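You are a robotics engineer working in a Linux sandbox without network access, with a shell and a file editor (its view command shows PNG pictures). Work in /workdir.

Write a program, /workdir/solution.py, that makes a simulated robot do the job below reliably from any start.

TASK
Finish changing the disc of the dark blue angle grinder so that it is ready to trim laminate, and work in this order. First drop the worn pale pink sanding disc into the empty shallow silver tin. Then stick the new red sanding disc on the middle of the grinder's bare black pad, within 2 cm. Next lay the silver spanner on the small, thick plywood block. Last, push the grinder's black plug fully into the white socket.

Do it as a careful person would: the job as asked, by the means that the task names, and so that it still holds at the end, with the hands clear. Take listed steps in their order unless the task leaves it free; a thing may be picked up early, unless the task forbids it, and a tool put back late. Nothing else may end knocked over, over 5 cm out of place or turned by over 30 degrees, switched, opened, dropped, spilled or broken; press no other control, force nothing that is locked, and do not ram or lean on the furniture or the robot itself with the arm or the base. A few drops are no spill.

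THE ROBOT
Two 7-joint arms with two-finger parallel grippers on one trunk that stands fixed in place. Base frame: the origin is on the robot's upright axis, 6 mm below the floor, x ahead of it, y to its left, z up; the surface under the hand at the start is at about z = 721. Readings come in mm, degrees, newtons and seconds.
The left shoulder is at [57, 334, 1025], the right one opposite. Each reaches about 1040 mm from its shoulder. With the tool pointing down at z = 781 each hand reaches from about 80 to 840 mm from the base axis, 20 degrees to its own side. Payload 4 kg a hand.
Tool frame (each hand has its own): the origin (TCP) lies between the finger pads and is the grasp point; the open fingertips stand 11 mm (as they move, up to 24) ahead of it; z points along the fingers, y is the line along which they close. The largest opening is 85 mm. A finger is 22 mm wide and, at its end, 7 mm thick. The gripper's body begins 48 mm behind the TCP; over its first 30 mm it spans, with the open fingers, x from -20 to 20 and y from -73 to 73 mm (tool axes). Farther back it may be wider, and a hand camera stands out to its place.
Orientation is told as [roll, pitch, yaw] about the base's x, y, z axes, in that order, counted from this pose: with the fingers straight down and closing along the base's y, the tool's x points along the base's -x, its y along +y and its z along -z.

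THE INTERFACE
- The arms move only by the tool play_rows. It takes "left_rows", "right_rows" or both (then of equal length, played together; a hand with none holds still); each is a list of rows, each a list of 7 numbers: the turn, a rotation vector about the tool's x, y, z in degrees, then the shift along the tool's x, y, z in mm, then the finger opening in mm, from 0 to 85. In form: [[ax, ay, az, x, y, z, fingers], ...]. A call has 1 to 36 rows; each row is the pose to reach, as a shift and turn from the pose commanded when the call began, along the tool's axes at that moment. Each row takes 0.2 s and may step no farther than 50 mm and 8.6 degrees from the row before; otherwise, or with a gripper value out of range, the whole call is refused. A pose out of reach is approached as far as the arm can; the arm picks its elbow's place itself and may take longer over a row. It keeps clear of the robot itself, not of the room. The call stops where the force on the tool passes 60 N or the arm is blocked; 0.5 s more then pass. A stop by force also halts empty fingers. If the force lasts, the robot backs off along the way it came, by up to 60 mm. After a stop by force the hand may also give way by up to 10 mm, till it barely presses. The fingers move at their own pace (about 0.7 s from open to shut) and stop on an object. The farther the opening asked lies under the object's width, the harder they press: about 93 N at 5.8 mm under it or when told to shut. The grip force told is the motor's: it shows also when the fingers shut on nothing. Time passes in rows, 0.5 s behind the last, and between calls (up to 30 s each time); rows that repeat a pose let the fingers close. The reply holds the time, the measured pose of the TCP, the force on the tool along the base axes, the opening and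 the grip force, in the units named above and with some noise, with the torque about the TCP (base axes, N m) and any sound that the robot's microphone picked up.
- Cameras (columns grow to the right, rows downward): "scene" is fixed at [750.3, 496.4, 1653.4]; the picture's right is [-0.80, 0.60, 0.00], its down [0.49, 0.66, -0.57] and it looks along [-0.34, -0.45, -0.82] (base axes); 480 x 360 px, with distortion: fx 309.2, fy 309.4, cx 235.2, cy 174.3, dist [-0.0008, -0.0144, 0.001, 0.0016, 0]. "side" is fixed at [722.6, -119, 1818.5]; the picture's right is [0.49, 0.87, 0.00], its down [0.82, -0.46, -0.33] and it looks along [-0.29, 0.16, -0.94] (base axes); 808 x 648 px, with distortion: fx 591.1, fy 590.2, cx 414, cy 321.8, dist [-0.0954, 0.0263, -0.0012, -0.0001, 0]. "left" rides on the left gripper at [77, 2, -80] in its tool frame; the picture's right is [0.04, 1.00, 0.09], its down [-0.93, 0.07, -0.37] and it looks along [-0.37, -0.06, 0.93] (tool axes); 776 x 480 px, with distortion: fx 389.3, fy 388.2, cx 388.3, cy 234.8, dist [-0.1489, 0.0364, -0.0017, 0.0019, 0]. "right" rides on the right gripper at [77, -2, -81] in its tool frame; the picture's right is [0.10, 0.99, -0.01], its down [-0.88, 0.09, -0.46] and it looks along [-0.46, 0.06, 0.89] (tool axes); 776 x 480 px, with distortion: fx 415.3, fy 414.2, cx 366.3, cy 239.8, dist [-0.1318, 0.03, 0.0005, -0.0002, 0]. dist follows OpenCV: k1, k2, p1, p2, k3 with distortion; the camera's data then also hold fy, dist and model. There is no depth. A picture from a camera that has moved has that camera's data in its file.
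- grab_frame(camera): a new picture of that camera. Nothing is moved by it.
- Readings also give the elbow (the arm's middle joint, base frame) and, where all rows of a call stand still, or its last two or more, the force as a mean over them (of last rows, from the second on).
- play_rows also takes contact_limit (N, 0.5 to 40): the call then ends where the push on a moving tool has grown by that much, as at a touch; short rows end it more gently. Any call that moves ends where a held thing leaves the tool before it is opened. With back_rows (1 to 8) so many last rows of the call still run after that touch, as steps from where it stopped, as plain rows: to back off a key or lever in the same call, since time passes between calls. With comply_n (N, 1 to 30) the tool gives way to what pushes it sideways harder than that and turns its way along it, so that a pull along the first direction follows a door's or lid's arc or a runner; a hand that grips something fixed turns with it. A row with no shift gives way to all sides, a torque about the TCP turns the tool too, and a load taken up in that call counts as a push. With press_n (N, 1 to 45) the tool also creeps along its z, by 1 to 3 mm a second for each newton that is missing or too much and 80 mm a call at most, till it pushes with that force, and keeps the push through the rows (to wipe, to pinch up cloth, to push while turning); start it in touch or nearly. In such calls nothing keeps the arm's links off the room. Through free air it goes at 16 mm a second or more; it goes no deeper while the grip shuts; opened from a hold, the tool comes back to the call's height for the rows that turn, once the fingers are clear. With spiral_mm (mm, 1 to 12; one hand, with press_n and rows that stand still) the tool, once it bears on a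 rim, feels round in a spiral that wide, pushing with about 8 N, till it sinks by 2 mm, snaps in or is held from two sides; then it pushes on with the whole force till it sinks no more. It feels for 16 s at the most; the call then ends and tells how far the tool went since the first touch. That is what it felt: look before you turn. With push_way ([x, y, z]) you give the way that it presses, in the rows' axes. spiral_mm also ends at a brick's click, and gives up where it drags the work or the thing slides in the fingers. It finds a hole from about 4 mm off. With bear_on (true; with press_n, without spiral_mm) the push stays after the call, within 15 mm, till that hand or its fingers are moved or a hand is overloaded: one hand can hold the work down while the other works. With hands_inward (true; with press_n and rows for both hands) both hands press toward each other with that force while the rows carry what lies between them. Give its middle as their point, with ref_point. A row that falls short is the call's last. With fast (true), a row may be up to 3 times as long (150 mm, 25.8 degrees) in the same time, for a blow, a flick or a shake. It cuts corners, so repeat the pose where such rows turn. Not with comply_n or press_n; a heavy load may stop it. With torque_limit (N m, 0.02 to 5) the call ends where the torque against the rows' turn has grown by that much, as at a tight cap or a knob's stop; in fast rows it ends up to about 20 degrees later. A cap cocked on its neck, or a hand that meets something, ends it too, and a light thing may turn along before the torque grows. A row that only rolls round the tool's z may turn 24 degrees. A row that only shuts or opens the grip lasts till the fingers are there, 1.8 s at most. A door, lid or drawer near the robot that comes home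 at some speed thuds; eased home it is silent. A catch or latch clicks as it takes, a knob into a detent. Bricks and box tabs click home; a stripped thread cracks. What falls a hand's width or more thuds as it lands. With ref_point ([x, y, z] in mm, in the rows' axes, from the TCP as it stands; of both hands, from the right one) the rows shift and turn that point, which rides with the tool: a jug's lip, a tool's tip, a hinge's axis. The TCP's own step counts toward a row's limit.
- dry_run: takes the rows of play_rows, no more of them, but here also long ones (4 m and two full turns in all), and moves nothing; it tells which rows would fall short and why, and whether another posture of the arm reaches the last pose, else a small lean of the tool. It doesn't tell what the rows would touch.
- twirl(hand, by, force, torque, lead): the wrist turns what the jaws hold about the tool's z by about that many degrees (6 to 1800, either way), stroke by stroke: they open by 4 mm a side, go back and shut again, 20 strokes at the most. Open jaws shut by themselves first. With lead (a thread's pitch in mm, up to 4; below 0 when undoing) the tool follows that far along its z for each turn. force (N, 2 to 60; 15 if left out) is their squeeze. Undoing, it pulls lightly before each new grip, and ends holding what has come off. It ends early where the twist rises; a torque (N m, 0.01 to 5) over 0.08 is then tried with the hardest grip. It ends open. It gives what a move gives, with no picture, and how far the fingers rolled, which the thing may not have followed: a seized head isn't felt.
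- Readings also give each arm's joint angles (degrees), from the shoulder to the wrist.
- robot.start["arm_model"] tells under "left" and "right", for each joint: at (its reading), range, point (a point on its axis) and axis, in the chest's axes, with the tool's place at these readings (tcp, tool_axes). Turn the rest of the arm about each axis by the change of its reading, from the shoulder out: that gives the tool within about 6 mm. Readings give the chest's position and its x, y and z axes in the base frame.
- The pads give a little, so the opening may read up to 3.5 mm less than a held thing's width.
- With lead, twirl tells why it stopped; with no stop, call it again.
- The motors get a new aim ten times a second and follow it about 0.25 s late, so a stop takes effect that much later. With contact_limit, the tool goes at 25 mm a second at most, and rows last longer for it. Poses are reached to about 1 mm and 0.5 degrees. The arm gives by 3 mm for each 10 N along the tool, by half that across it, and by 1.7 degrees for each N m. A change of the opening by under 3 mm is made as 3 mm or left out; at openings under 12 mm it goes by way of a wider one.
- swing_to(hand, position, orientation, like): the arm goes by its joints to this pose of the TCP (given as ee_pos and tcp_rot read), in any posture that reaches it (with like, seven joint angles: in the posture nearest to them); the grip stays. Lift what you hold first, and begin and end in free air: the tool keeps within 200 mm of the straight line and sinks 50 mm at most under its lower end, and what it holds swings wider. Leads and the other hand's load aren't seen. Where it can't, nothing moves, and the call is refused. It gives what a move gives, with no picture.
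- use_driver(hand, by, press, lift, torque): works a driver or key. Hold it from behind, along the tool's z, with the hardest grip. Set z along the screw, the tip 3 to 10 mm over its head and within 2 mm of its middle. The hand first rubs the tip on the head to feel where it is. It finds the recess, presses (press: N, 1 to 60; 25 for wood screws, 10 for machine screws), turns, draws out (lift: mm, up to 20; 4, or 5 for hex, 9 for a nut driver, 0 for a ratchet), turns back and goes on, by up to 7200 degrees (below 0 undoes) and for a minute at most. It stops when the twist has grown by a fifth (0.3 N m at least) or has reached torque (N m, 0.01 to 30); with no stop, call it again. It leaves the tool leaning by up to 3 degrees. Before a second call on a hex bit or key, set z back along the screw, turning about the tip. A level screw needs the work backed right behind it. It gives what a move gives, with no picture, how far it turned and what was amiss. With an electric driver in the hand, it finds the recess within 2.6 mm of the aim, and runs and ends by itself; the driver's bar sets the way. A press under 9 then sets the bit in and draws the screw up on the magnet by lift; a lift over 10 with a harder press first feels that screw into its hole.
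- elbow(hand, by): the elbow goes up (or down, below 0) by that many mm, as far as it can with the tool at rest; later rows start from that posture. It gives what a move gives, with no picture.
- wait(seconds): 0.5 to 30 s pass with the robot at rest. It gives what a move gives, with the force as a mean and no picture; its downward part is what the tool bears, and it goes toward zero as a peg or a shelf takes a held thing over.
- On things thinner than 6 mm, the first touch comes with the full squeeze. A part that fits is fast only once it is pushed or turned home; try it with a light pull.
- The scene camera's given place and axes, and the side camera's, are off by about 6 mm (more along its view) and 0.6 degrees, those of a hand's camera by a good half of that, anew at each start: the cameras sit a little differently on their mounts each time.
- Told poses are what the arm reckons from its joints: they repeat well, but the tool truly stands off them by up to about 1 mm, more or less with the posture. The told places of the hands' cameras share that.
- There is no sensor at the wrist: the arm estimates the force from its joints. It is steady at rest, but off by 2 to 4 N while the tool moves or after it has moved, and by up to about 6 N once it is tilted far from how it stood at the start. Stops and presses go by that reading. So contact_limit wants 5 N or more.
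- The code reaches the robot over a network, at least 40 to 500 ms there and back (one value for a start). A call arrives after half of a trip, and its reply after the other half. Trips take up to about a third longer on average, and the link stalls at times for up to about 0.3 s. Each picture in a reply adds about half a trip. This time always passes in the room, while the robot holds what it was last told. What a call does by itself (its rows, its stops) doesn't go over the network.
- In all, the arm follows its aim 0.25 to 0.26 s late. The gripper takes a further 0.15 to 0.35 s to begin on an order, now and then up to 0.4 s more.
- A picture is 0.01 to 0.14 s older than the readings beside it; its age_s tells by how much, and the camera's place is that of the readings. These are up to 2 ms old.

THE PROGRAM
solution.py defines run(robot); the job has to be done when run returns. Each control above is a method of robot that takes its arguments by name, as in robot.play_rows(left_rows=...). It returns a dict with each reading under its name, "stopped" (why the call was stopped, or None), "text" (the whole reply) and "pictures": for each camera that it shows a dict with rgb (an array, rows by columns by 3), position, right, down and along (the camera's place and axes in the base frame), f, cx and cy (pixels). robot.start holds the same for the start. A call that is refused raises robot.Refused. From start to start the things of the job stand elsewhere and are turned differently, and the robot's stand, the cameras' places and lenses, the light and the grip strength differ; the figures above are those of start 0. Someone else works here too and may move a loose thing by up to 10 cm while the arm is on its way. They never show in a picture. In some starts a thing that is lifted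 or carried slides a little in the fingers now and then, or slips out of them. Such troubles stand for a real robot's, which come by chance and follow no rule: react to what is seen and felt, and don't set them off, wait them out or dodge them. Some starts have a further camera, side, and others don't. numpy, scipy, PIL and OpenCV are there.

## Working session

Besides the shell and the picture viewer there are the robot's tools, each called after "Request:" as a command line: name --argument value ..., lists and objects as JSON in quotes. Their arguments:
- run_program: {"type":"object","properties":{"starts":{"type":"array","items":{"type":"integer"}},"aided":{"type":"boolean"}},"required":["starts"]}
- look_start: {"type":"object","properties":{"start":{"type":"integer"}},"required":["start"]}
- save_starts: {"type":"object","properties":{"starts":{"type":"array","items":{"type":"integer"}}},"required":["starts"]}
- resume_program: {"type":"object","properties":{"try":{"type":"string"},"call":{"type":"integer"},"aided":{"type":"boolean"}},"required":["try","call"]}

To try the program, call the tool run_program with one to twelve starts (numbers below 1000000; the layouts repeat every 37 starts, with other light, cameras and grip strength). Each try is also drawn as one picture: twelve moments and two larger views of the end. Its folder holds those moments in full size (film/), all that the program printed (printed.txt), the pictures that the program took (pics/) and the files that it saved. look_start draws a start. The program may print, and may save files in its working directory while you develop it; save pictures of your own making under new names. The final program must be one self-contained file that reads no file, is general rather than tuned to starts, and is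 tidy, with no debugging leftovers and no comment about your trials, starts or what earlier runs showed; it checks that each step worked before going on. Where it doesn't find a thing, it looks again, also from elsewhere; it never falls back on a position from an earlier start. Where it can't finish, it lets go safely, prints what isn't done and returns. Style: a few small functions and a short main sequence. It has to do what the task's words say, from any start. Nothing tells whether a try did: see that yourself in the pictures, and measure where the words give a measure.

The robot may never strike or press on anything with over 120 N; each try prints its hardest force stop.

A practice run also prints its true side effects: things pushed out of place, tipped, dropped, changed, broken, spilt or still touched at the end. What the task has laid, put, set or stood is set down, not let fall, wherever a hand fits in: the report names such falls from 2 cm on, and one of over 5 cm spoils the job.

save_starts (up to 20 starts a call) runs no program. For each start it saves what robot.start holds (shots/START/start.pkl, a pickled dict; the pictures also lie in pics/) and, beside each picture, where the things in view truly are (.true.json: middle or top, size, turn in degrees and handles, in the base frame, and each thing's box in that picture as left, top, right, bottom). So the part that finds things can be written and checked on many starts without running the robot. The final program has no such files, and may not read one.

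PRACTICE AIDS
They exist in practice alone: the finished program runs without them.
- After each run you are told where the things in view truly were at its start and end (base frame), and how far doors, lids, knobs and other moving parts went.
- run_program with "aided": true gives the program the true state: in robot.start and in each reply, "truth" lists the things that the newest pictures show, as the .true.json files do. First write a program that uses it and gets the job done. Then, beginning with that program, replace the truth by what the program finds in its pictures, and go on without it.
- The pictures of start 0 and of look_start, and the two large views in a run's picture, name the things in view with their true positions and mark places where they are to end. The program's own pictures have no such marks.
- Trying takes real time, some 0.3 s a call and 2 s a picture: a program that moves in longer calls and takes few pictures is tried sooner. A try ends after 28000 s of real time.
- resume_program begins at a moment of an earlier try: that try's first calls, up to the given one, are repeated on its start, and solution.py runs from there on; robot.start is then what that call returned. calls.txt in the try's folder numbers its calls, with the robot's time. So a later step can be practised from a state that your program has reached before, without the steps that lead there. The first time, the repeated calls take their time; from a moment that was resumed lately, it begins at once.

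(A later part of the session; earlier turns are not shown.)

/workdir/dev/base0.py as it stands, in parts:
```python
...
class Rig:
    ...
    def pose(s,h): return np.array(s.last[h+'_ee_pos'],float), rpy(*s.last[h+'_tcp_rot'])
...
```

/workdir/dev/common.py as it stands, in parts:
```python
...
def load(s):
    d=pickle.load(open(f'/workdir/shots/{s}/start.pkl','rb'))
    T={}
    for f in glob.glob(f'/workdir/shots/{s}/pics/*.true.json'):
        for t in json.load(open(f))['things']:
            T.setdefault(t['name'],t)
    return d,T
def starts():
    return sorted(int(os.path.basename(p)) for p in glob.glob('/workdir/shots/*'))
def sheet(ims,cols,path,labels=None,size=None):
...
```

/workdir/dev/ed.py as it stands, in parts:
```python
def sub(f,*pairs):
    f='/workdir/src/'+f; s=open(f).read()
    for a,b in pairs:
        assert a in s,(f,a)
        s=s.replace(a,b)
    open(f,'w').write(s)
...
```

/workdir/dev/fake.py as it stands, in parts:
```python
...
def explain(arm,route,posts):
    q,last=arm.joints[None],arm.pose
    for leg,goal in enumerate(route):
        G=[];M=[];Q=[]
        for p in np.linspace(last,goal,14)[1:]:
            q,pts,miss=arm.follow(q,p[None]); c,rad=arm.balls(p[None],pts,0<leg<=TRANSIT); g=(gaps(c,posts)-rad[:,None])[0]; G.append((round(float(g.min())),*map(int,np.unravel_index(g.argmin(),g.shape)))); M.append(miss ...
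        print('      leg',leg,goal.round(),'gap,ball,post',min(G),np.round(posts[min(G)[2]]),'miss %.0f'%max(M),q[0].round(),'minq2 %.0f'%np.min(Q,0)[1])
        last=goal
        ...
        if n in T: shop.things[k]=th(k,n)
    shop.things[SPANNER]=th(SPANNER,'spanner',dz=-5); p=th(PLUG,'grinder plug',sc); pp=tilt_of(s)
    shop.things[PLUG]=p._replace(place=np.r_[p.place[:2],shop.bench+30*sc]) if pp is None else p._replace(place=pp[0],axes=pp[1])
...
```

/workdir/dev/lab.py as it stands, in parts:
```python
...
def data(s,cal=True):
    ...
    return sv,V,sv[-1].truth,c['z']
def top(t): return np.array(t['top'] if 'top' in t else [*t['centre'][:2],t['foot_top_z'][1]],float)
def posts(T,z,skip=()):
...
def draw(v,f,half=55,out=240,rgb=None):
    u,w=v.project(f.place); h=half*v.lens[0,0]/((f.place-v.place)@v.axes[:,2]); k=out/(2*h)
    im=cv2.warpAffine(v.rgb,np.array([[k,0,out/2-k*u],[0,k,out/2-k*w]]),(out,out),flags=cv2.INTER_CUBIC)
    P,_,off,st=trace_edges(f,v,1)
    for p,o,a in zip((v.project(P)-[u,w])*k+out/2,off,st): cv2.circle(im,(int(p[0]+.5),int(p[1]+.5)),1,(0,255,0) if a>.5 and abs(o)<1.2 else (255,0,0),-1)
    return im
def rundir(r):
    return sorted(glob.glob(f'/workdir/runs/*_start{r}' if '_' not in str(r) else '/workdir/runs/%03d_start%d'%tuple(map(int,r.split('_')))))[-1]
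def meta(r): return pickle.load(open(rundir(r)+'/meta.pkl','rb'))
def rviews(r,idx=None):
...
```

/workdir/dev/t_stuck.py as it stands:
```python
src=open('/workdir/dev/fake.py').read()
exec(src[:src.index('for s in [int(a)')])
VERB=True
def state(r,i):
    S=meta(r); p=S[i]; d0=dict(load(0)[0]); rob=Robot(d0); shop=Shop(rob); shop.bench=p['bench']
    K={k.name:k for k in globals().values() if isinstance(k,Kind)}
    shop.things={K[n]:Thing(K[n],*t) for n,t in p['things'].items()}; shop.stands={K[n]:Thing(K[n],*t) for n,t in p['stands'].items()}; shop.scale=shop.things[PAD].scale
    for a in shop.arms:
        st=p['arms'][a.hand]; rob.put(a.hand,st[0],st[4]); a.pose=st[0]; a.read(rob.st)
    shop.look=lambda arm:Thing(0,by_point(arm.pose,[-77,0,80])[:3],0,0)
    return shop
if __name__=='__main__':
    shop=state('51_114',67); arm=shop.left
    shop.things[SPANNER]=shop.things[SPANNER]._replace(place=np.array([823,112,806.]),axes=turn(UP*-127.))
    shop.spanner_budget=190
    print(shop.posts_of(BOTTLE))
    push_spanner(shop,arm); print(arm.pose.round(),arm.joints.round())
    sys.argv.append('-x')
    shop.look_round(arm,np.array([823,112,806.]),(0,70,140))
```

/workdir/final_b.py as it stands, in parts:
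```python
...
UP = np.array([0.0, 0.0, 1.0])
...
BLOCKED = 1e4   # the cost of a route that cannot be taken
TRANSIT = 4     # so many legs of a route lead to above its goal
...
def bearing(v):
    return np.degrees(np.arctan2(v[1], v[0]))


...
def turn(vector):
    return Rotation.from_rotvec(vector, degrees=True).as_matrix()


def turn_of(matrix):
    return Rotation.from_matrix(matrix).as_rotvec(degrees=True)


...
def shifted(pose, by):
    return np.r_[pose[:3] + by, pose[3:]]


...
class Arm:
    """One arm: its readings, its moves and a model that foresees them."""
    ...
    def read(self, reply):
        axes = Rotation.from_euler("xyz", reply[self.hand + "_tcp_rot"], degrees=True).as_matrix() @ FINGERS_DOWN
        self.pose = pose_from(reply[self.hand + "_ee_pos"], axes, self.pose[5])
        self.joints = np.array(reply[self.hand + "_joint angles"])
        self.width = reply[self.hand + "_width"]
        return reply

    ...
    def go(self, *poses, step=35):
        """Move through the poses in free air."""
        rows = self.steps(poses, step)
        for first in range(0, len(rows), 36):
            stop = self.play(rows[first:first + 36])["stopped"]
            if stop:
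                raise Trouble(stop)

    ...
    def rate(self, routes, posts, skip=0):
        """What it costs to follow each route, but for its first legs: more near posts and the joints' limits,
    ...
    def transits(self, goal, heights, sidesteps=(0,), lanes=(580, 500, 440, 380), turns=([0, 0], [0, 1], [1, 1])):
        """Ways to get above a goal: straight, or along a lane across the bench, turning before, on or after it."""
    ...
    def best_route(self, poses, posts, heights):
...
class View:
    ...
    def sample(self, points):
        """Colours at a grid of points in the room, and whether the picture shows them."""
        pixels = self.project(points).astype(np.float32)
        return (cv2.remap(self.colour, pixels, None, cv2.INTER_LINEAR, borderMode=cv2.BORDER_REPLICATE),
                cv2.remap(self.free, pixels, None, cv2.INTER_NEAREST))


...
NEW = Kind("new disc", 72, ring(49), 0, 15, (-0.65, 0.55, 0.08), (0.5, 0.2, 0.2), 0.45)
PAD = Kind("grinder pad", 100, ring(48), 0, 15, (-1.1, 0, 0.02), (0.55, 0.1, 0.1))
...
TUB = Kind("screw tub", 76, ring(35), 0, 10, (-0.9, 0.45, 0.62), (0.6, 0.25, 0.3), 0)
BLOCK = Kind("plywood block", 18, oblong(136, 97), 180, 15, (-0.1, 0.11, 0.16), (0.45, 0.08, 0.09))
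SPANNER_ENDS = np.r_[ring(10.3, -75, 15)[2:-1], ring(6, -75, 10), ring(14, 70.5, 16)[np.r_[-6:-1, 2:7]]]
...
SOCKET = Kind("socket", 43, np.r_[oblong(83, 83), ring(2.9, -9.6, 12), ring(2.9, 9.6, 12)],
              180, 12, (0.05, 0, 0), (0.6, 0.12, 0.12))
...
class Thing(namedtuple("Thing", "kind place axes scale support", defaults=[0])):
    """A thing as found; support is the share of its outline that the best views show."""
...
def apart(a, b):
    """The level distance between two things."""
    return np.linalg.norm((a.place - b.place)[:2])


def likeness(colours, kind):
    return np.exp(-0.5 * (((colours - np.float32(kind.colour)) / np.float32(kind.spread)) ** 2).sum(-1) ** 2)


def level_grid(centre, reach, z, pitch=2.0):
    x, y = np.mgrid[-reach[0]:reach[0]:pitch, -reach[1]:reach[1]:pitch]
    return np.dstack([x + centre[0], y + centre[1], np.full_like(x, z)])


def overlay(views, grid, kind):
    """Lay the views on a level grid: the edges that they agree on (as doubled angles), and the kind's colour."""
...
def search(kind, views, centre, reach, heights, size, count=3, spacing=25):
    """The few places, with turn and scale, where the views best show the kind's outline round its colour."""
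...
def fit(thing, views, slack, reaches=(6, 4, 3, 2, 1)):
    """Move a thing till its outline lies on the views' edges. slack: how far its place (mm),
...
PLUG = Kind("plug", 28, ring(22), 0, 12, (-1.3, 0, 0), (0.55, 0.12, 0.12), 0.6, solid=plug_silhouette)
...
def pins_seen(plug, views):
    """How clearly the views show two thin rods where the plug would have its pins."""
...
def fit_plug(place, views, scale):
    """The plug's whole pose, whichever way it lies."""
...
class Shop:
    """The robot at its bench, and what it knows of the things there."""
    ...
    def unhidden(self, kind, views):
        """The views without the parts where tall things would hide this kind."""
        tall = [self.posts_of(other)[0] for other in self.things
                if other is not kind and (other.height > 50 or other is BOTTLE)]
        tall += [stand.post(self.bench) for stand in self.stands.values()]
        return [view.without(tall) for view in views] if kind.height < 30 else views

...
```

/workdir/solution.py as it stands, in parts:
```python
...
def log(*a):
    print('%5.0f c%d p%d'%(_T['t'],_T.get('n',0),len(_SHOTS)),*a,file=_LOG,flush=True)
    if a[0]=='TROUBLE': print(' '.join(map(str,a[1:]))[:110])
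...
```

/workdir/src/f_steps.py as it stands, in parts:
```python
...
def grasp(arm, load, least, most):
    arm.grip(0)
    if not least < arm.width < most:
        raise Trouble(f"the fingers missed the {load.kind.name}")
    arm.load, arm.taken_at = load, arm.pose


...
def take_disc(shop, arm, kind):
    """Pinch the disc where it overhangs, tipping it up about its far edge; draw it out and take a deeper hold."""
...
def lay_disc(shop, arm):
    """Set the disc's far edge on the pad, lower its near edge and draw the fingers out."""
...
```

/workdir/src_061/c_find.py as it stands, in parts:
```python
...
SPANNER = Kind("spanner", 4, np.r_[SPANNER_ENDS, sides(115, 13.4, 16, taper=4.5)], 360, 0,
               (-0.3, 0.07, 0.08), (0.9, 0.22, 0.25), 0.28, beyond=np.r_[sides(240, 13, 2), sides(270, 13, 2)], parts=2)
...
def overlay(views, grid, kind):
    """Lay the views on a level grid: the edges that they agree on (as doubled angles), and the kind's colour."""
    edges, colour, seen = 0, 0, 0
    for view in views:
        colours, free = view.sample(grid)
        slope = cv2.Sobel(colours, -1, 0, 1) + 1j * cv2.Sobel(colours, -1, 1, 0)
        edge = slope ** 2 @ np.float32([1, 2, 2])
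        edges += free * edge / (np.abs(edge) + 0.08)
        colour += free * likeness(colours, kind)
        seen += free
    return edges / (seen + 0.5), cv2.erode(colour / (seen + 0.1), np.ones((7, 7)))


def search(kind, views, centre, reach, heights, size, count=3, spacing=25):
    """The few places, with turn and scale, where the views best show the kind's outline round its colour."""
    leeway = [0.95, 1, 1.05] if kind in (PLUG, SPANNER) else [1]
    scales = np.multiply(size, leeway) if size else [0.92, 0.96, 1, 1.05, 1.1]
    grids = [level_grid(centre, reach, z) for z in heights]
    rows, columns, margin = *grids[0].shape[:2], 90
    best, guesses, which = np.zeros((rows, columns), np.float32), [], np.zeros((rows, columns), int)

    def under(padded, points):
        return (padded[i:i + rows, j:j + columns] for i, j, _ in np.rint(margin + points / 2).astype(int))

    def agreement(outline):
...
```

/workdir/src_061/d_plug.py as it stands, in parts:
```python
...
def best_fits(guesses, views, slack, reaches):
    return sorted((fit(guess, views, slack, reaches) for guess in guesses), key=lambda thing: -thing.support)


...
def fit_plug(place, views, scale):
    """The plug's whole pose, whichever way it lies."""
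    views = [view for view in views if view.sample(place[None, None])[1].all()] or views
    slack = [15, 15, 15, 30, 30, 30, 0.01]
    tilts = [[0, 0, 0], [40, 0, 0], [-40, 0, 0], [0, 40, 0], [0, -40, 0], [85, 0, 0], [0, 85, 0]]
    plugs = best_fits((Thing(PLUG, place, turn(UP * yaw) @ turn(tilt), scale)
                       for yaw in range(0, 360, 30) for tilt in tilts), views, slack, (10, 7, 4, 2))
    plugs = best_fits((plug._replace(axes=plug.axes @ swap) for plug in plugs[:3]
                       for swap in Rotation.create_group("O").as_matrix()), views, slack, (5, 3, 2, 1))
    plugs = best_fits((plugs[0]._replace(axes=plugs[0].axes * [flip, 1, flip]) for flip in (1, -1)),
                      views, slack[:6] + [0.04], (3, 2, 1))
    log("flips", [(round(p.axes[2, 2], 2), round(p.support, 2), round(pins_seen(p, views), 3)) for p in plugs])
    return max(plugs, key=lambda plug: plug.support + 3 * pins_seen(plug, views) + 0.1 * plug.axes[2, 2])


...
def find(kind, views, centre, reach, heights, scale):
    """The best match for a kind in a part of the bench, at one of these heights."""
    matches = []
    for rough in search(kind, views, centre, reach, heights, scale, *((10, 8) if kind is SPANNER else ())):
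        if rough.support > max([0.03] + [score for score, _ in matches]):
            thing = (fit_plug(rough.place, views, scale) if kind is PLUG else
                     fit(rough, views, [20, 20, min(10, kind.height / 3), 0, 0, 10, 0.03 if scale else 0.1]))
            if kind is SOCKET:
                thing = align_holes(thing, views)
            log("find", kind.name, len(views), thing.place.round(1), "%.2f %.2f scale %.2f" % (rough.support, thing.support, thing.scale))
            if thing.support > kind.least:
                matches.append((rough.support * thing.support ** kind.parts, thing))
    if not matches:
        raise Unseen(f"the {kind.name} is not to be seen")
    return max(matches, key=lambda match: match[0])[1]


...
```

View /tmp/a.png

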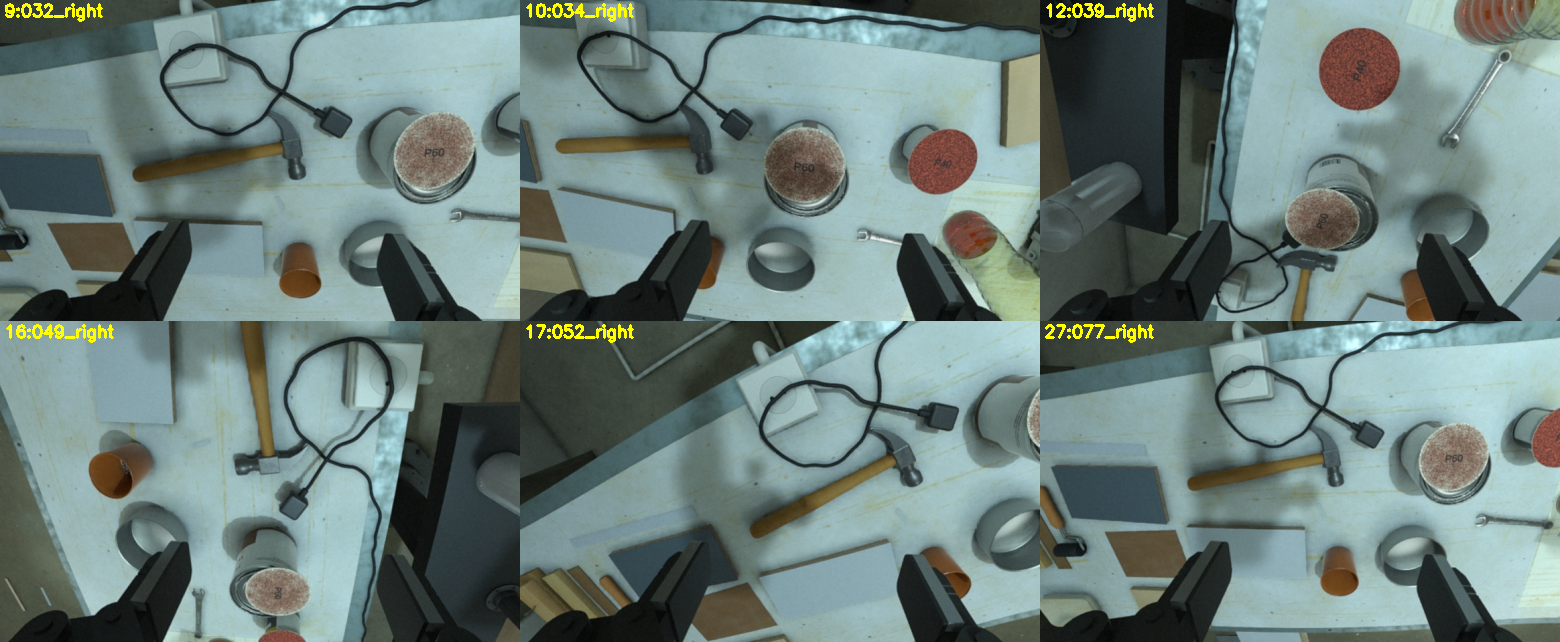

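```bash
cd /workdir/dev; cat > sv.py <<'EOF'
# the saved surveys of all logged runs
from lab import *
EXTRA={'62_144':dict(plug=[349,-57,738],socket=[369,-440,757]),'62_146':dict(plug=[474,-304,812],socket=[335,-515,827])}
def all_runs():
    seen={}
    for f in sorted(glob.glob('/workdir/runs/*/meta.pkl')):
        d=f.split('/')[-2]; r='%d_%s'%(int(d[:3]),d.split('start')[1])
        try: S=meta(r)
        except Exception: continue
        if len(S)>18 and S[0].get('bench') is None and S[17]['bench'] is None and S[18]['bench'] and 'stands' in S[18] and ('plug' in S[18]['things'] or r in EXTRA): seen[r.split('_')[1]]=r
    return list(seen.values())
KINDS={k.name:k for k in list(globals().values()) if isinstance(k,Kind)}
def survey(r,n=18):
    S=meta(r); p=S[18]; shop=Shop.__new__(Shop); shop.bench=p['bench']
    shop.things={KINDS[n]:Thing(KINDS[n],*t) for n,t in p['things'].items()}; shop.stands={KINDS[n]:Thing(KINDS[n],*t) for n,t in p['stands'].items()}; shop.scale=shop.things[PAD].scale
    for k,pl in EXTRA.get(r,{}).items(): shop.things.setdefault(KINDS[k],Thing(KINDS[k],np.array(pl,float),turn(UP*88.),shop.scale))
    return shop,rviews(r,range(n))
if __name__=='__main__': print(all_runs(),len(all_runs()))
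EOF
python3 sv.py; cat > t_a.py <<'EOF'
from sv import *
shop,V=survey('62_144'); t=shop.things[PLUG]; U=shop.unhidden(PLUG,V)
for h in (18,28,38):
    print(h,[(m.place.round(),round(float(m.support),3)) for m in search(PLUG,U,t.place,(24,24),[shop.bench+h],shop.scale,1)],[(m.place.round(),round(float(m.support),3)) for m in search(PLUG,U,t.place,(100,100),[shop.bench+h],shop.scale,3,8)])
f=fit_plug(t.place,U,shop.scale); print(f.place,f.axes[:,2],f.support,f.scale)
ims=[draw(v,f,50,200) for v in V if v.sample(f.place[None,None])[1].all()]
g=level_grid(t.place,(100,100),shop.bench+28); e,c=overlay(U,g,PLUG); ims+=[np.uint8(abs(e).clip(0,1)*255),np.uint8(c*255)]
shop,V=survey('62_146'); t=shop.things[SOCKET]; print(shop.bench,shop.scale)
print([(m.place.round(),round(float(m.support),3),m.scale) for m in search(SOCKET,V,t.place,(70,70),[shop.bench+43],None,3,8)])
f=fit(t._replace(scale=1.06),V,[20,20,10,0,0,10,.1]); print(f.place,bearing(f.axes[:,0]),f.support,f.scale)
ims+=[draw(v,f,70,200) for v in V if v.sample(f.place[None,None])[1].all()]
g=level_grid(t.place,(100,100),shop.bench+43); e,c=overlay(V,g,SOCKET); ims+=[np.uint8(abs(e).clip(0,1)*255),np.uint8(c*255)]
sheet(ims,7,'/tmp/a.png',size=(220,220))
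EOF
python3 t_a.py
```

```text
['29_40', '23_42', '23_48', '23_59', '23_60', '23_67', '29_74', '34_75', '34_76', '29_78', '29_80', '29_81', '29_82', '29_84', '29_86', '29_87', '29_88', '34_77', '34_89', '34_90', '34_91', '34_92', '34_93', '34_94', '34_95', '34_98', '34_99', '38_100', '38_101', '38_102', '38_103', '38_104', '38_105', '38_106', '38_107', '38_108', '38_109', '38_110', '38_135', '51_111', '51_112', '51_113', '51_114', '51_115', '51_116', '51_117', '51_118', '51_119', '51_120', '51_121', '51_122', '54_123', '54_127', '54_134', '62_144', '62_145', '62_146'] 57
18 [(array([335., -57., 734.]), 0.049)] [(array([299., -63., 734.]), 0.064), (array([337., -57., 734.]), 0.06), (array([293.,  -3., 734.]), 0.046)]
28 [(array([337., -57., 744.]), 0.036)] [(array([303., -63., 744.]), 0.062), (array([327., -49., 744.]), 0.047), (array([275., -27., 744.]), 0.043)]
38 [(array([335., -53., 754.]), 0.035)] [(array([309., -57., 754.]), 0.061), (array([329., -47., 754.]), 0.05), (array([319., -19., 754.]), 0.047)]
[338.31 -56.01 737.24] [0.96 0.06 0.28] 0.5288206 0.9905176161477733
782.5 1.0879162181819686
[(array([ 335., -515.,  826.]), 0.127, 1.05), (array([ 335., -499.,  826.]), 0.085, 1.05), (array([ 351., -515.,  826.]), 0.068, 1.05)]
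[ 335.46 -514.83  825.1 ] 87.85275383074972 0.7574796508637368 1.0580629518885871
```

View /tmp/a.png

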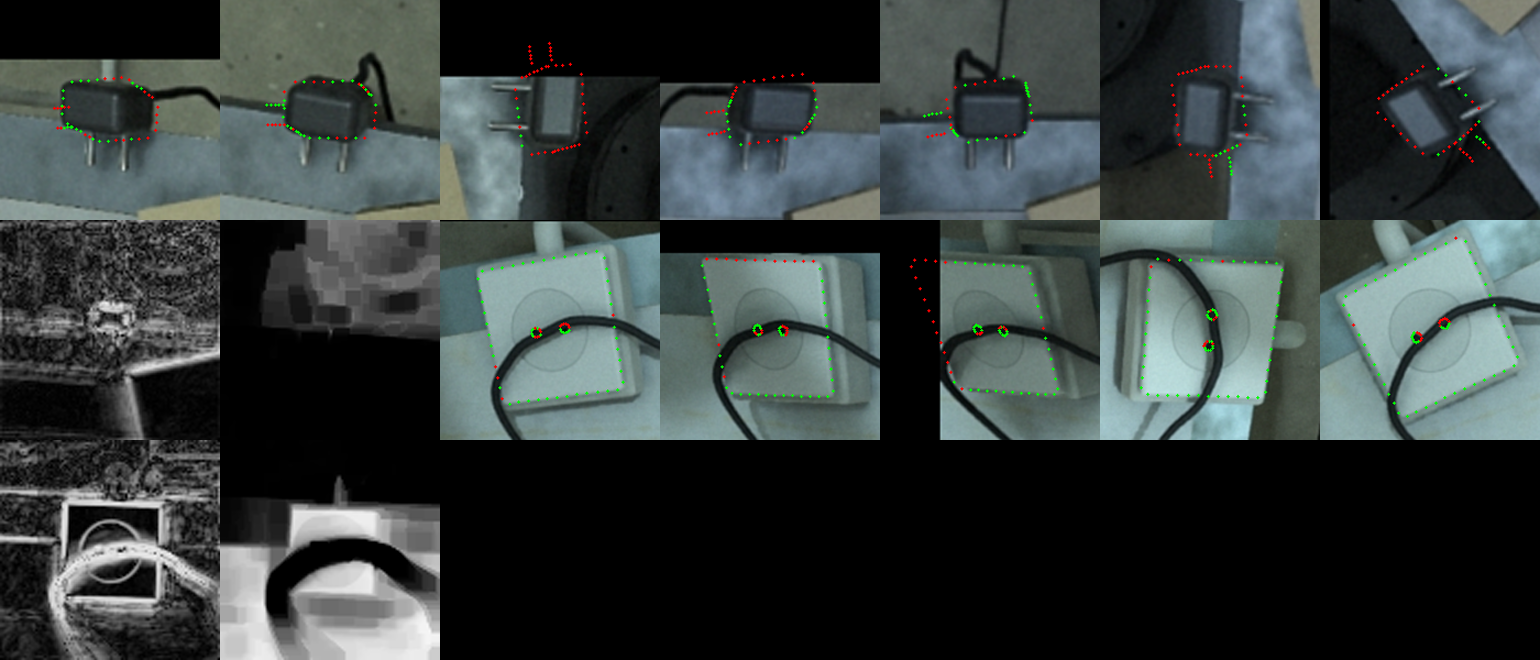

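```bash
cd /workdir/dev; cat > t_b.py <<'EOF'
__name__='x'
exec(open('lab.py').read()); exec(open('sv.py').read().replace('from lab import *',''))
MODE=[0]
def overlay(views, grid, kind):
    edges, colour, seen = 0, 0, 0
    for view in views:
        colours, free = view.sample(grid)
        slope = cv2.Sobel(colours, -1, 0, 1) + 1j * cv2.Sobel(colours, -1, 1, 0)
        edge = slope ** 2 @ np.float32([1, 2, 2])
        edges += free * edge / (np.abs(edge) + 0.08)
        colour += free * likeness(colours, kind)
        seen += free
    colour=colour / (seen + 0.1)
    if MODE[0]: colour=cv2.morphologyEx(colour,cv2.MORPH_CLOSE,np.ones((9,9)))
    return edges / (seen + 0.5), cv2.erode(colour, np.ones((7, 7)))
R=all_runs(); half=int(sys.argv[1])
for r in R[half::2]:
    shop,V=survey(r); out=[r]
    for k in (SOCKET,BLOCK):
        for MODE[0] in (0,1):
            M=list(search(k,shop.unhidden(k,V),*Shop.AREA,[shop.bench+k.height],None,4))
            t=[m.support for m in M if apart(m,shop.things[k])<12]; f=[m.support for m in M if apart(m,shop.things[k])>=12]
            out+=[max(t,default=0),max(f)]
    print(out[0],*['%.2f'%x for x in out[1:]],flush=True)
EOF
export OMP_NUM_THREADS=1 OPENBLAS_NUM_THREADS=1; (python3 t_b.py 0 >/tmp/b0 & python3 t_b.py 1 >/tmp/b1; wait); cat /tmp/b0 /tmp/b1 | python3 -c "
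import sys,numpy as np
L=[l.split() for l in sys.stdin]; A=np.array([l[1:] for l in L],float)
for i,n in enumerate(['socket old','socket closed','block old','block closed']):
    q=A[:,2*i]/A[:,2*i+1]; print(n,[(L[j][0],*A[j,2*i:2*i+2].tolist()) for j in np.argsort(q)[:5]])"
```

```text
socket old [('62_146', 0.13, 0.17), ('38_109', 0.14, 0.18), ('51_113', 0.25, 0.17), ('34_76', 0.21, 0.14), ('34_89', 0.24, 0.16)]
socket closed [('62_146', 0.38, 0.18), ('38_109', 0.47, 0.19), ('34_89', 0.48, 0.19), ('38_103', 0.55, 0.18), ('38_101', 0.55, 0.18)]
block old [('38_101', 0.48, 0.15), ('51_119', 0.51, 0.1), ('23_48', 0.7, 0.11), ('51_122', 0.68, 0.09), ('51_120', 0.54, 0.07)]
block closed [('38_101', 0.52, 0.16), ('51_119', 0.56, 0.13), ('23_48', 0.71, 0.12), ('51_122', 0.7, 0.1), ('51_120', 0.58, 0.08)]
```

```bash
cd /workdir/dev; cat > /tmp/e5.py <<'EOF'
from ed import *
sub('c_find.py',('''    return edges / (seen + 0.5), cv2.erode(colour / (seen + 0.1), np.ones((7, 7)))
''','''    colour /= seen + 0.1
    if kind in (SOCKET, BLOCK):     # the cord may lie across these
        colour = cv2.morphologyEx(colour, cv2.MORPH_CLOSE, np.ones((9, 9)))
    return edges / (seen + 0.5), cv2.erode(colour, np.ones((7, 7)))
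'''))
EOF
PYTHONPATH=. python3 /tmp/e5.py; ls ../shots | wc -l
```

```text
40
```

Request:
save_starts --starts '[1032,1069,1106,1143,1180,1217,1000,1001,1002,1003,1004,1005,1006,1007,1008,1009,1010,1011,1012,1013]'

```text
shots/1032: start.pkl, pics/000_scene.true.json, pics/000_right.true.json, pics/000_left.true.json, pics/000_side.true.json
shots/1069: start.pkl, pics/000_scene.true.json, pics/000_right.true.json, pics/000_left.true.json, pics/000_side.true.json
shots/1106: start.pkl, pics/000_scene.true.json, pics/000_right.true.json, pics/000_left.true.json, pics/000_side.true.json
shots/1143: start.pkl, pics/000_scene.true.json, pics/000_right.true.json, pics/000_left.true.json, pics/000_side.true.json
shots/1180: start.pkl, pics/000_scene.true.json, pics/000_right.true.json, pics/000_left.true.json, pics/000_side.true.json
shots/1217: start.pkl, pics/000_scene.true.json, pics/000_right.true.json, pics/000_left.true.json, pics/000_side.true.json
shots/1000: start.pkl, pics/000_scene.true.json, pics/000_right.true.json, pics/000_left.true.json, pics/000_side.true.json
shots/1001: start.pkl, pics/000_scene.true.json, pics/000_right.true.json, pics/000_left.true.json, pics/000_side.true.json
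shots/1002: start.pkl, pics/000_scene.true.json, pics/000_right.true.json, pics/000_left.true.json, pics/000_side.true.json
shots/1003: start.pkl, pics/000_scene.true.json, pics/000_right.true.json, pics/000_left.true.json, pics/000_side.true.json
shots/1004: start.pkl, pics/000_scene.true.json, pics/000_right.true.json, pics/000_left.true.json, pics/000_side.true.json
shots/1005: start.pkl, pics/000_scene.true.json, pics/000_right.true.json, pics/000_left.true.json, pics/000_side.true.json
shots/1006: start.pkl, pics/000_scene.true.json, pics/000_right.true.json, pics/000_left.true.json, pics/000_side.true.json
shots/1007: start.pkl, pics/000_scene.true.json, pics/000_right.true.json, pics/000_left.true.json, pics/000_side.true.json
shots/1008: start.pkl, pics/000_scene.true.json, pics/000_right.true.json, pics/000_left.true.json, pics/000_side.true.json
shots/1009: start.pkl, pics/000_scene.true.json, pics/000_right.true.json, pics/000_left.true.json, pics/000_side.true.json
shots/1010: start.pkl, pics/000_scene.true.json, pics/000_right.true.json, pics/000_left.true.json, pics/000_side.true.json
shots/1011: start.pkl, pics/000_scene.true.json, pics/000_right.true.json, pics/000_left.true.json, pics/000_side.true.json
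shots/1012: start.pkl, pics/000_scene.true.json, pics/000_right.true.json, pics/000_left.true.json, pics/000_side.true.json
shots/1013: start.pkl, pics/000_scene.true.json, pics/000_right.true.json, pics/000_left.true.json, pics/000_side.true.json
```

```bash
cd /workdir/dev; cat > t_c.py <<'EOF'
from lab import *
L=[]
for s in starts():
    d,T=load(s)
    if 'grinder plug' not in T or 'socket' not in T: print(s,'missing'); continue
    so,p=T['socket'],T['grinder plug']; o=(np.subtract(p['centre'],so['centre']))@turn(UP*(so['yaw']-90))
    L.append((round(o[0]),s,round(o[1]),round(p['centre'][2]-T['plywood block']['foot_top_z'][0])))
print(len(L),sorted(L)[:16]); print([l for l in L if l[1]%37==33]); print(sorted(L,key=lambda l:l[3])[:3],sorted(L,key=lambda l:l[3])[-4:])
EOF
python3 t_c.py
```

```text
36 missing
39 missing
58 [(-55, 33, 380, 19), (-11, 16, 198, 18), (-3, 32, 205, 17), (12, 13, 238, 22), (12, 23, 105, 20), (12, 1012, 238, 22), (14, 34, 298, 21), (17, 27, 241, 20), (21, 1007, 106, 22), (22, 8, 105, 22), (23, 31, 213, 20), (25, 29, 259, 22), (28, 12, 167, 20), (28, 21, 147, 20), (28, 1011, 167, 20), (33, 6, 154, 21)]
[(-55, 33, 380, 19), (42, 1032, 354, 20), (46, 1069, 350, 20), (48, 1106, 349, 20), (47, 1143, 350, 20), (40, 1180, 356, 20), (49, 1217, 349, 20)]
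[(60, 11, 191, 15), (77, 1010, 192, 15), (133, 30, 211, 17)] [(53, 24, 260, 23), (96, 26, 191, 23), (130, 35, 210, 23), (64, 1002, 211, 23)]
```

```bash
cd /workdir/dev; ls ../data | grep -E '^33'; cat > t_d.py <<'EOF'
from sv import *
import lab
sets=[]
shop,V=survey('62_144'); sets.append((shop.unhidden(PLUG,V),V,shop.bench,shop.scale,np.array([338.,-56,736])))
if os.path.exists('../data/33.pkl'):
    sv,VV,T,z=data(33); print(T['grinder plug'],[v.tag for v in VV]); sets.append((sv,VV,z,T['grinder pad face']['size'][0]/100,np.add(T['grinder plug']['centre'],[-9,1,0])))
ims=[]
for U,V,bench,sc,pl in sets:
    for s in (.7,.8,.9,1):
      for h in (18,28):
        print(s,h,[(m.place[:2].round().tolist(),round(float(m.support),3)) for m in search(PLUG,U,*Shop.AREA,[bench+h],sc*s,4)])
    A=turn(UP*-6)@np.array([[0,-1,0],[0,0,1],[-1,0,0.]]).T
    W=[v for v in U if v.sample(pl[None,None])[1].all()]
    f=fit(Thing(PLUG,pl,A,sc),W,[15,15,15,30,30,30,.01],(5,3,2,1)); print('true',np.linalg.det(A),f.place,f.axes.T,f.support,pins_seen(f,W))
    g=fit_plug(pl,U,sc); print('fit',g.place,g.axes.T,g.support,pins_seen(g,W))
    ims+=[draw(v,f,50,200) for v in V if v.sample(f.place[None,None])[1].all()]
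sheet(ims,7,'/tmp/a.png',size=(220,220))
EOF
python3 t_d.py
```

```text
33.cal
33.pkl
33.plug
{'name': 'grinder plug', 'centre': [347.0, -57.0, 736.0], 'size': [35.0, 38.0, 41.0], 'yaw': -97.0, 'tilt': 83, 'foot_top_z': [715.0, 758.0]} ['survey', 'survey', 'survey', 'survey', 'survey', 'survey', 'survey', 'survey', 'survey', 'survey', 'survey', 'survey', 'grinder plug', 'grinder plug', 'grinder plug', 'grinder plug', 'socket', 'socket', 'socket']
0.7 18 [([596.0, -204.0], 0.14), ([674.0, 284.0], 0.085), ([534.0, -314.0], 0.08), ([312.0, -310.0], 0.079)]
0.7 28 [([590.0, -210.0], 0.106), ([676.0, 288.0], 0.104), ([338.0, -58.0], 0.082), ([534.0, -314.0], 0.076)]
0.8 18 [([602.0, -200.0], 0.121), ([534.0, -314.0], 0.086), ([674.0, 286.0], 0.078), ([306.0, -62.0], 0.078)]
0.8 28 [([594.0, -208.0], 0.101), ([674.0, 282.0], 0.1), ([338.0, -60.0], 0.073), ([532.0, -312.0], 0.062)]
0.9 18 [([606.0, -200.0], 0.116), ([306.0, -62.0], 0.078), ([532.0, -310.0], 0.068), ([544.0, 296.0], 0.066)]
0.9 28 [([606.0, -202.0], 0.096), ([672.0, 284.0], 0.086), ([308.0, -58.0], 0.067), ([530.0, -310.0], 0.056)]
1 18 [([602.0, -204.0], 0.099), ([544.0, 296.0], 0.066), ([300.0, -64.0], 0.063), ([272.0, -386.0], 0.062)]
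1 28 [([604.0, -204.0], 0.086), ([670.0, 286.0], 0.065), ([302.0, -64.0], 0.061), ([544.0, 298.0], 0.055)]
true 0.9999999999999996 [336.77 -56.33 740.27] [[-0.09 -0.99  0.04]
 [ 0.17  0.03  0.99]
 [-0.98  0.1   0.16]] 0.75249964 0.14349863
fit [336.83 -56.43 740.46] [[-0.09 -0.99  0.04]
 [ 0.17  0.03  0.99]
 [-0.98  0.1   0.17]] 0.74818134 0.1466136
0.7 18 [([338.0, -60.0], 0.106), ([696.0, 310.0], 0.098), ([534.0, -314.0], 0.082), ([748.0, 278.0], 0.067)]
0.7 28 [([692.0, 310.0], 0.149), ([338.0, -56.0], 0.133), ([534.0, -312.0], 0.078), ([272.0, 62.0], 0.052)]
0.8 18 [([338.0, -60.0], 0.1), ([700.0, 312.0], 0.087), ([534.0, -314.0], 0.086), ([750.0, 282.0], 0.057)]
0.8 28 [([694.0, 312.0], 0.172), ([336.0, -58.0], 0.102), ([744.0, 286.0], 0.059), ([534.0, -312.0], 0.058)]
0.9 18 [([700.0, 306.0], 0.093), ([340.0, -56.0], 0.079), ([534.0, -312.0], 0.066), ([834.0, 410.0], 0.058)]
0.9 28 [([694.0, 312.0], 0.168), ([334.0, -54.0], 0.071), ([526.0, -308.0], 0.062), ([754.0, 292.0], 0.061)]
1 18 [([700.0, 304.0], 0.099), ([516.0, -312.0], 0.063), ([830.0, 408.0], 0.062), ([340.0, -58.0], 0.059)]
1 28 [([690.0, 308.0], 0.148), ([526.0, -308.0], 0.066), ([748.0, 294.0], 0.062), ([814.0, 406.0], 0.056)]
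true 0.9999999999999996 [337.75 -56.82 737.69] [[-0.11 -0.99  0.04]
 [ 0.15  0.02  0.99]
 [-0.98  0.12  0.15]] 0.8432552 0.09302475
fit [337.73 -56.36 737.92] [[ 0.16 -0.06  0.98]
 [ 0.13  0.99  0.04]
 [-0.98  0.13  0.17]] 0.87426513 0.050312772
```

View /tmp/a.png

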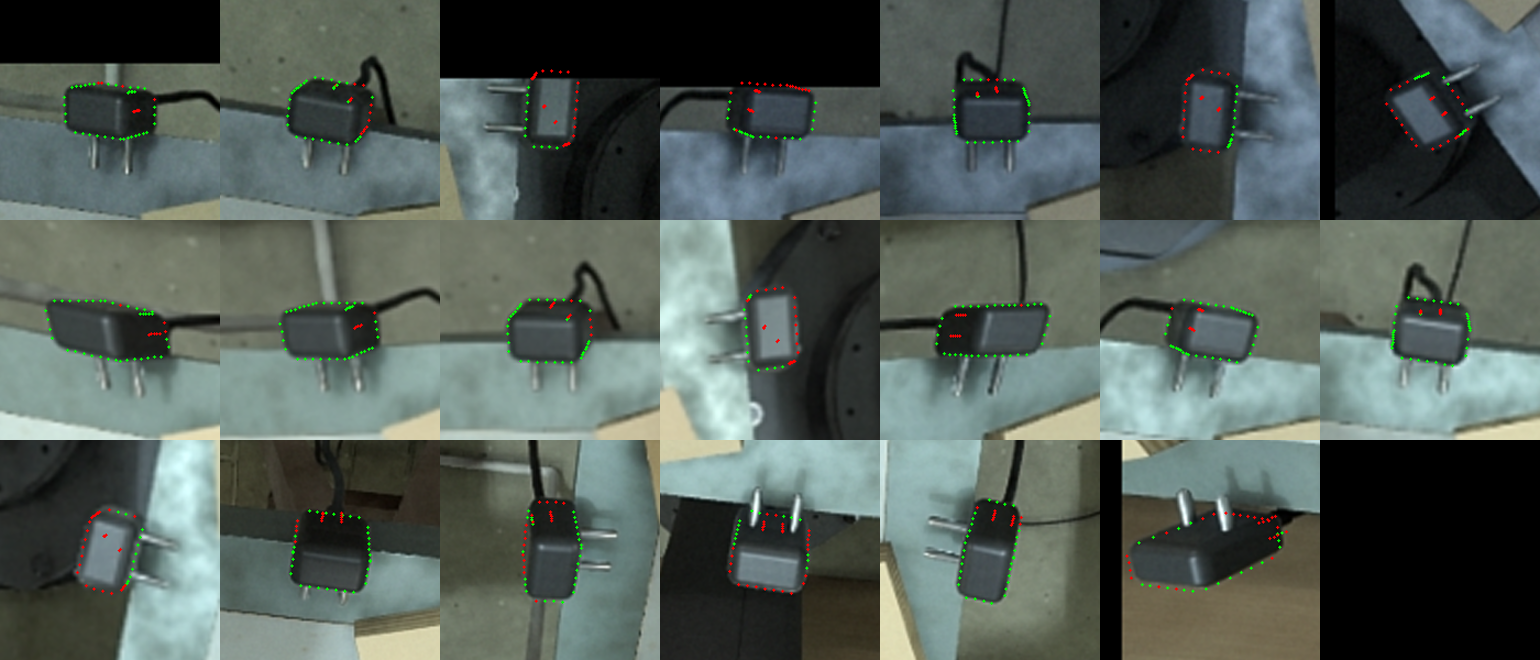

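```bash
cd /workdir/dev; cat > /tmp/e6.py <<'EOF'
from ed import *
sub('c_find.py',('''    leeway = [0.95, 1, 1.05] if kind in (PLUG, SPANNER) else [1]
''','''    leeway = {PLUG: [0.7, 0.95, 1, 1.05], SPANNER: [0.95, 1, 1.05]}.get(kind, [1])
'''))
sub('d_plug.py',('''    plugs = best_fits((plugs[0]._replace(axes=plugs[0].axes * [flip, 1, flip]) for flip in (1, -1)),
                      views, slack[:6] + [0.04], (3, 2, 1))
''','''    plugs = best_fits((plugs[0]._replace(axes=plugs[0].axes @ turn(UP * yaw) * [flip, 1, flip])
                       for yaw in (0, 90, 180, 270) for flip in (1, -1)), views, slack[:6] + [0.04], (3, 2, 1))
'''),('''    for rough in search(kind, views, centre, reach, heights, scale, *((10, 8) if kind is SPANNER else ())):
''','''    count, spacing = {SPANNER: (10, 8), PLUG: (8, 12)}.get(kind, (3, 25))
    for rough in search(kind, views, centre, reach, heights, scale, count, spacing):
'''),('''    log("flips", [(round(p.axes[2, 2], 2), round(p.support, 2), round(pins_seen(p, views), 3)) for p in plugs])
''','''    log("flips", " ".join("%.2f/%.2f/%.3f" % (p.axes[2, 2], p.support, pins_seen(p, views)) for p in plugs))
'''))
EOF
PYTHONPATH=. python3 /tmp/e6.py; cat > t_e.py <<'EOF'
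from sv import *
import re
def cmp(f,t):
    A=t.axes.T@f.axes; return np.linalg.norm(f.place-t.place), min(np.linalg.norm(turn_of(A*[k,k,1])) for k in (1,-1))
half=int(sys.argv[1])
for r in all_runs()[half::2]:
    shop,V=survey(r); S=meta(r); t=shop.things[PLUG]; t0=time.time()
    try:
        f=find(PLUG,shop.unhidden(PLUG,V),*Shop.AREA,[shop.bench+28],shop.scale); print(r,'survey %.1f %.0f'%cmp(f,t),'%.2f %.2f'%(f.support,t.support),'%.0fs'%(time.time()-t0),flush=True)
    except Unseen: print(r,'survey 999 999 0 0 0')
    done=set()
    for l in open(rundir(r)+'/log.txt'):
        m=re.search(r'p(\d+) find plug 4',l)
        if m and int(m[1])<len(S) and m[1] not in done and len(done)<2:
            done.add(m[1]); n=int(m[1]); t=Thing(PLUG,*S[n]['things']['plug']); o=Thing(PLUG,*S[n-1]['things']['plug']); t0=time.time()
            try:
                f=find(PLUG,shop.unhidden(PLUG,rviews(r,range(n-4,n))),o.place,(130,130),shop.bench+shop.scale*np.array([18,30,42,58]),o.scale); print(r,n,'%.1f %.0f'%cmp(f,t),'%.2f %.2f'%(f.support,t.support),'%.0fs'%(time.time()-t0),flush=True)
            except Unseen: print(r,n,'999 999 0 0 0')
        elif m and int(m[1])==len(S) and m[1] not in done:
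            done.add(m[1]); n=len(S); so=Thing(SOCKET,*S[-1]['things']['socket']); o=Thing(PLUG,*S[n-1]['things']['plug']); t=so._replace(place=so.place+13.3*o.scale*UP); t0=time.time()
            f=find(PLUG,shop.unhidden(PLUG,rviews(r,range(n-4,n))),o.place,(130,130),shop.bench+shop.scale*np.array([18,30,42,58]),o.scale); print(r,'end','%.1f %.0f'%cmp(f,t),'%.2f %.2f'%(f.support,t.support),'%.0fs'%(time.time()-t0),flush=True)
if half:
    sv,VV,T,z=data(33); W=[v for v in VV if v.tag=='grinder plug']
    for U,c,re_,h in((sv,*Shop.AREA,[28]),(W,[338,-56],(130,130),[18,30,42,58])):
        try: f=find(PLUG,U,c,re_,z+np.array(h),1.); print('#33',f.place,f.axes.T.ravel(),f.support)
        except Unseen: print('#33 unseen',LOG)
EOF
export OMP_NUM_THREADS=1 OPENBLAS_NUM_THREADS=1; (python3 t_e.py 0 >/tmp/b0 2>&1 & python3 t_e.py 1 >/tmp/b1 2>&1; wait); cat /tmp/b0 /tmp/b1 | wc -l; cat /tmp/b0 /tmp/b1 | awk '/^#/ || $3>1.5 || $4>4 || $5<0.72 || $7+0>12'
```

```text
162
23_48 end 4.1 1 0.86 0.89 2s
62_144 survey 12.5 81 0.76 0.00 16s
62_146 survey 6.7 56 0.94 0.00 3s
29_84 end 2.1 3 0.89 0.82 2s
34_92 survey 0.1 0 0.69 0.71 4s
38_104 end 4.4 2 0.81 0.79 2s
38_108 51 0.0 0 0.68 0.68 2s
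38_108 59 88.1 16 0.66 0.68 2s
51_115 end 1.9 4 0.83 0.72 2s
#33 [337.72 -56.68 737.78] [-0.11 -0.99  0.02  0.16  0.    0.99 -0.98  0.11  0.16] 0.8228824
#33 unseen {'flips': ('0.91/0.38/0.007 0.93/0.37/0.021 -0.88/0.36/0.029 -0.93/0.34/0.029 -0.92/0.30/0.062 0.95/0.24/0.016 0.94/0.22/0.015 -0.95/0.22/0.132',), 'find': ('plug', 4, array([298.1,  59.8, 767.1]), '0.05 0.37 scale 1.01')}
```

```bash
cd /workdir/dev; grep -E "find plug|TROUBLE" ../runs/038_start108/log.txt | cut -c1-120; grep -vE "find spanner" ../runs/062_start145/log.txt | sed -n '1,/TROUBLE/p' | cut -c1-130 | tail -9; cat > t_f.py <<'EOF'
__name__='x'
exec(open('/workdir/dev/t_stuck.py').read())
S=meta('62_145'); i=max(i for i in range(33) if S[i]['hand']=='left')
shop=state('62_145',i); arm=shop.left; has_stayed=lambda *a:True
print(i,{k.name:t.place.round() for k,t in shop.things.items()})
take_disc(shop,arm,NEW); print(arm.pose.round(),arm.joints.round()); sys.argv.append('-x')
lay_disc(shop,arm)
EOF
python3 t_f.py | cut -c1-330
```

```text
   77 c42 p18 find plug 18 [ 403.3 -180.2  742.5] 0.41 0.97 scale 1.00
  439 c160 p51 find plug 4 [ 398.1 -181.5  743.5] 0.31 0.68 scale 1.02
  478 c173 p55 TROUBLE plug stopped in row 7 (right hand): the held thing left the tool; the commanded pose is now the m
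  506 c185 p59 find plug 4 [ 388.4 -173.8  744.2] 0.36 0.66 scale 1.01
  506 c185 p59 find plug 4 [ 318.2 -129.2  728.8] 0.06 0.35 scale 1.02
  506 c185 p59 find plug 4 [ 308.8 -273.4  756.6] 0.04 0.36 scale 1.01
  625 c231 p81 find plug 4 [ 394.3 -172.8  743.4] 0.27 0.88 scale 1.02
  706 c262 p90 find plug 4 [ 363.4 -483.1  768.7] 0.29 0.86 scale 1.02
  202 c76 p28 choose left [483. -57. 961.   3.  -4.  40.] cost 5 gap 55 (18) play 38
  207 c78 p29 choose left [549. -81. 961.   5.   1. 100.] cost 3 gap 110 (5) play 21
  211 c80 p30 find new disc 3 [537.6 -12.  787.3] 0.70 0.98 scale 0.97
  211 c80 p30 on pad [-204.3 -268.6  -23.7]
  214 c81 p30 choose left [503.  84. 918. -75. -27.  20.] cost 104 gap 3 (6) play 18
  220 c83 p31 stayed new disc [0.1 0. ] 0.96
  226 c86 p31    grasp [518.9  41.4 808.  -75.1 -27.3  20.1] w 1.2
  233 c90 p31    grasp [518.5  41.1 807.8 -75.1 -27.3  20.1] w 1.2
  235 c91 p31 TROUBLE new disc the left arm has no free way there
30 {'grinder pad': array([742., 257., 811.]), 'grinder': array([586., 271., 758.]), 'worn disc': array([ 767., -245.,  729.]), 'new disc': array([538., -12., 787.]), 'shallow tin': array([ 766., -244.,  764.]), 'screw tub': array([ 675., -392.,  792.]), 'glue bottle': array([638., 141., 724.]), 'plywood block': array([424.,  89.
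   take_disc choose left [447. -64. 909.  43. -74. 120.] cost 104 gap 3 (6) play 25
[486. -42. 859.  43. -74. 120.] [ 76.  71.   5.  80.  73.  88. -61.]
   lay_disc choose left [719. 270. 948. -25. -43.  60.] cost 226 gap -2 (17) play 22
```

```bash
cd /workdir/dev; cat > t_f.py <<'EOF'
__name__='x'
exec(open('/workdir/dev/t_stuck.py').read())
shop=state('62_145',30); arm=shop.left; has_stayed=lambda *a:True
p=np.array([518.5,41.1,807.8,-75.1,-27.3,20.1]); arm.go(p); d=shop.things[NEW]
grasp(arm,d._replace(place=(np.linalg.norm(d.place-p[:3])-14)*UP,axes=turn([90,0,0])),.4,5); arm.go(shifted(p,60*UP))
print(arm.pose.round(),arm.joints.round(),arm.limits); sys.argv.append('-x')
lay_disc(shop,arm)
EOF
python3 t_f.py | cut -c1-230
```

```text
[518.  41. 868. -75. -27.  20.] [-42.  90. -65. 120.  59. -16. 131.] [[-175. -126. -175.    2. -175. -117. -175.]
 [ 175.  126.  175.  145.  175.  117.  175.]]
   lay_disc choose left [719. 270. 947. -25. -43.  60.] cost 228 gap -2 (17) play 22
```

```bash
cd /workdir/dev; cat >> t_f.py <<'EOF'
EOF
sed -i 's/^lay_disc(shop,arm)//' t_f.py; cat >> t_f.py <<'EOF'
def ch(arm,options,posts,bench,budget):
    options=list(options)
    for c,g in options:
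        g=np.array(g); D=np.array([[*t,*g] for t in arm.transits(g[0],[0],lanes=[540],turns=[[0,1]])]); h=arm.rate(D,posts,TRANSIT); dg,dp=arm.debug
        if h.min()<BLOCKED:
            route,cost=arm.best_route(g,posts,(bench+100,bench+180,bench+270,1130)); print(g[0].round(),'opt %.0f hope %.0f gap %.0f play %.0f route %.0f'%(c,h.min(),dg[h.argmin()].min(),dp[h.argmin()],cost),arm.note)
            if cost<BLOCKED: best=route
    explain(arm,best,posts); sys.exit()
Arm.choose=ch
lay_disc(shop,arm)
EOF
python3 t_f.py | cut -c1-200
```

```text
[518.  41. 868. -75. -27.  20.] [-42.  90. -65. 120.  59. -16. 131.] [[-175. -126. -175.    2. -175. -117. -175.]
 [ 175.  126.  175.  145.  175.  117.  175.]]
[719. 270. 947. -25. -43.  60.] opt 20 hope 197 gap -2 play 32 route 208 gap -2 (17) play 22
      leg 0 [518.  41. 986. -75. -27.  20.] gap,ball,post (20, 14, 17) [ 638.  141.  957. 1002.   72.] miss 0 [-44.  75. -76. 123.  50. -11. 123.] minq2 75
      leg 1 [500.  41. 986.   0.   0.  20.] gap,ball,post (22, 6, 17) [ 638.  141.  957. 1002.   72.] miss 0 [  5.  43. -57.  72.  36.  82. 101.] minq2 40
      leg 2 [500. 270. 986.   0.   0.  20.] gap,ball,post (21, 27, 17) [ 638.  141.  957. 1002.   72.] miss 0 [-31.  36. -64.  90.  33.  76. 122.] minq2 36
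      leg 3 [719. 270. 986. -25. -43.  60.] gap,ball,post (9, 20, 17) [ 638.  141.  957. 1002.   72.] miss 0 [-41.  44. -56.  98.  35.  11.  97.] minq2 35
      leg 4 [719. 270. 947. -25. -43.  60.] gap,ball,post (-2, 19, 17) [ 638.  141.  957. 1002.   72.] miss 0 [-38.  46. -50. 100.  36.   5.  97.] minq2 44
      leg 5 [719. 270. 877. -25. -43.  60.] gap,ball,post (-2, 19, 17) [ 638.  141.  957. 1002.   72.] miss 0 [-32.  50. -40. 103.  37.  -6.  97.] minq2 46
      leg 6 [694. 284. 837. -25. -43.  60.] gap,ball,post (-1, 6, 8) [732. 548. 716. 876. 196.] miss 0 [-32.  52. -35. 108.  37. -14. 100.] minq2 50
      leg 7 [668. 299. 837. -25. -43.  60.] gap,ball,post (-2, 6, 8) [732. 548. 716. 876. 196.] miss 0 [-36.  51. -35. 113.  38. -16. 101.] minq2 51
```

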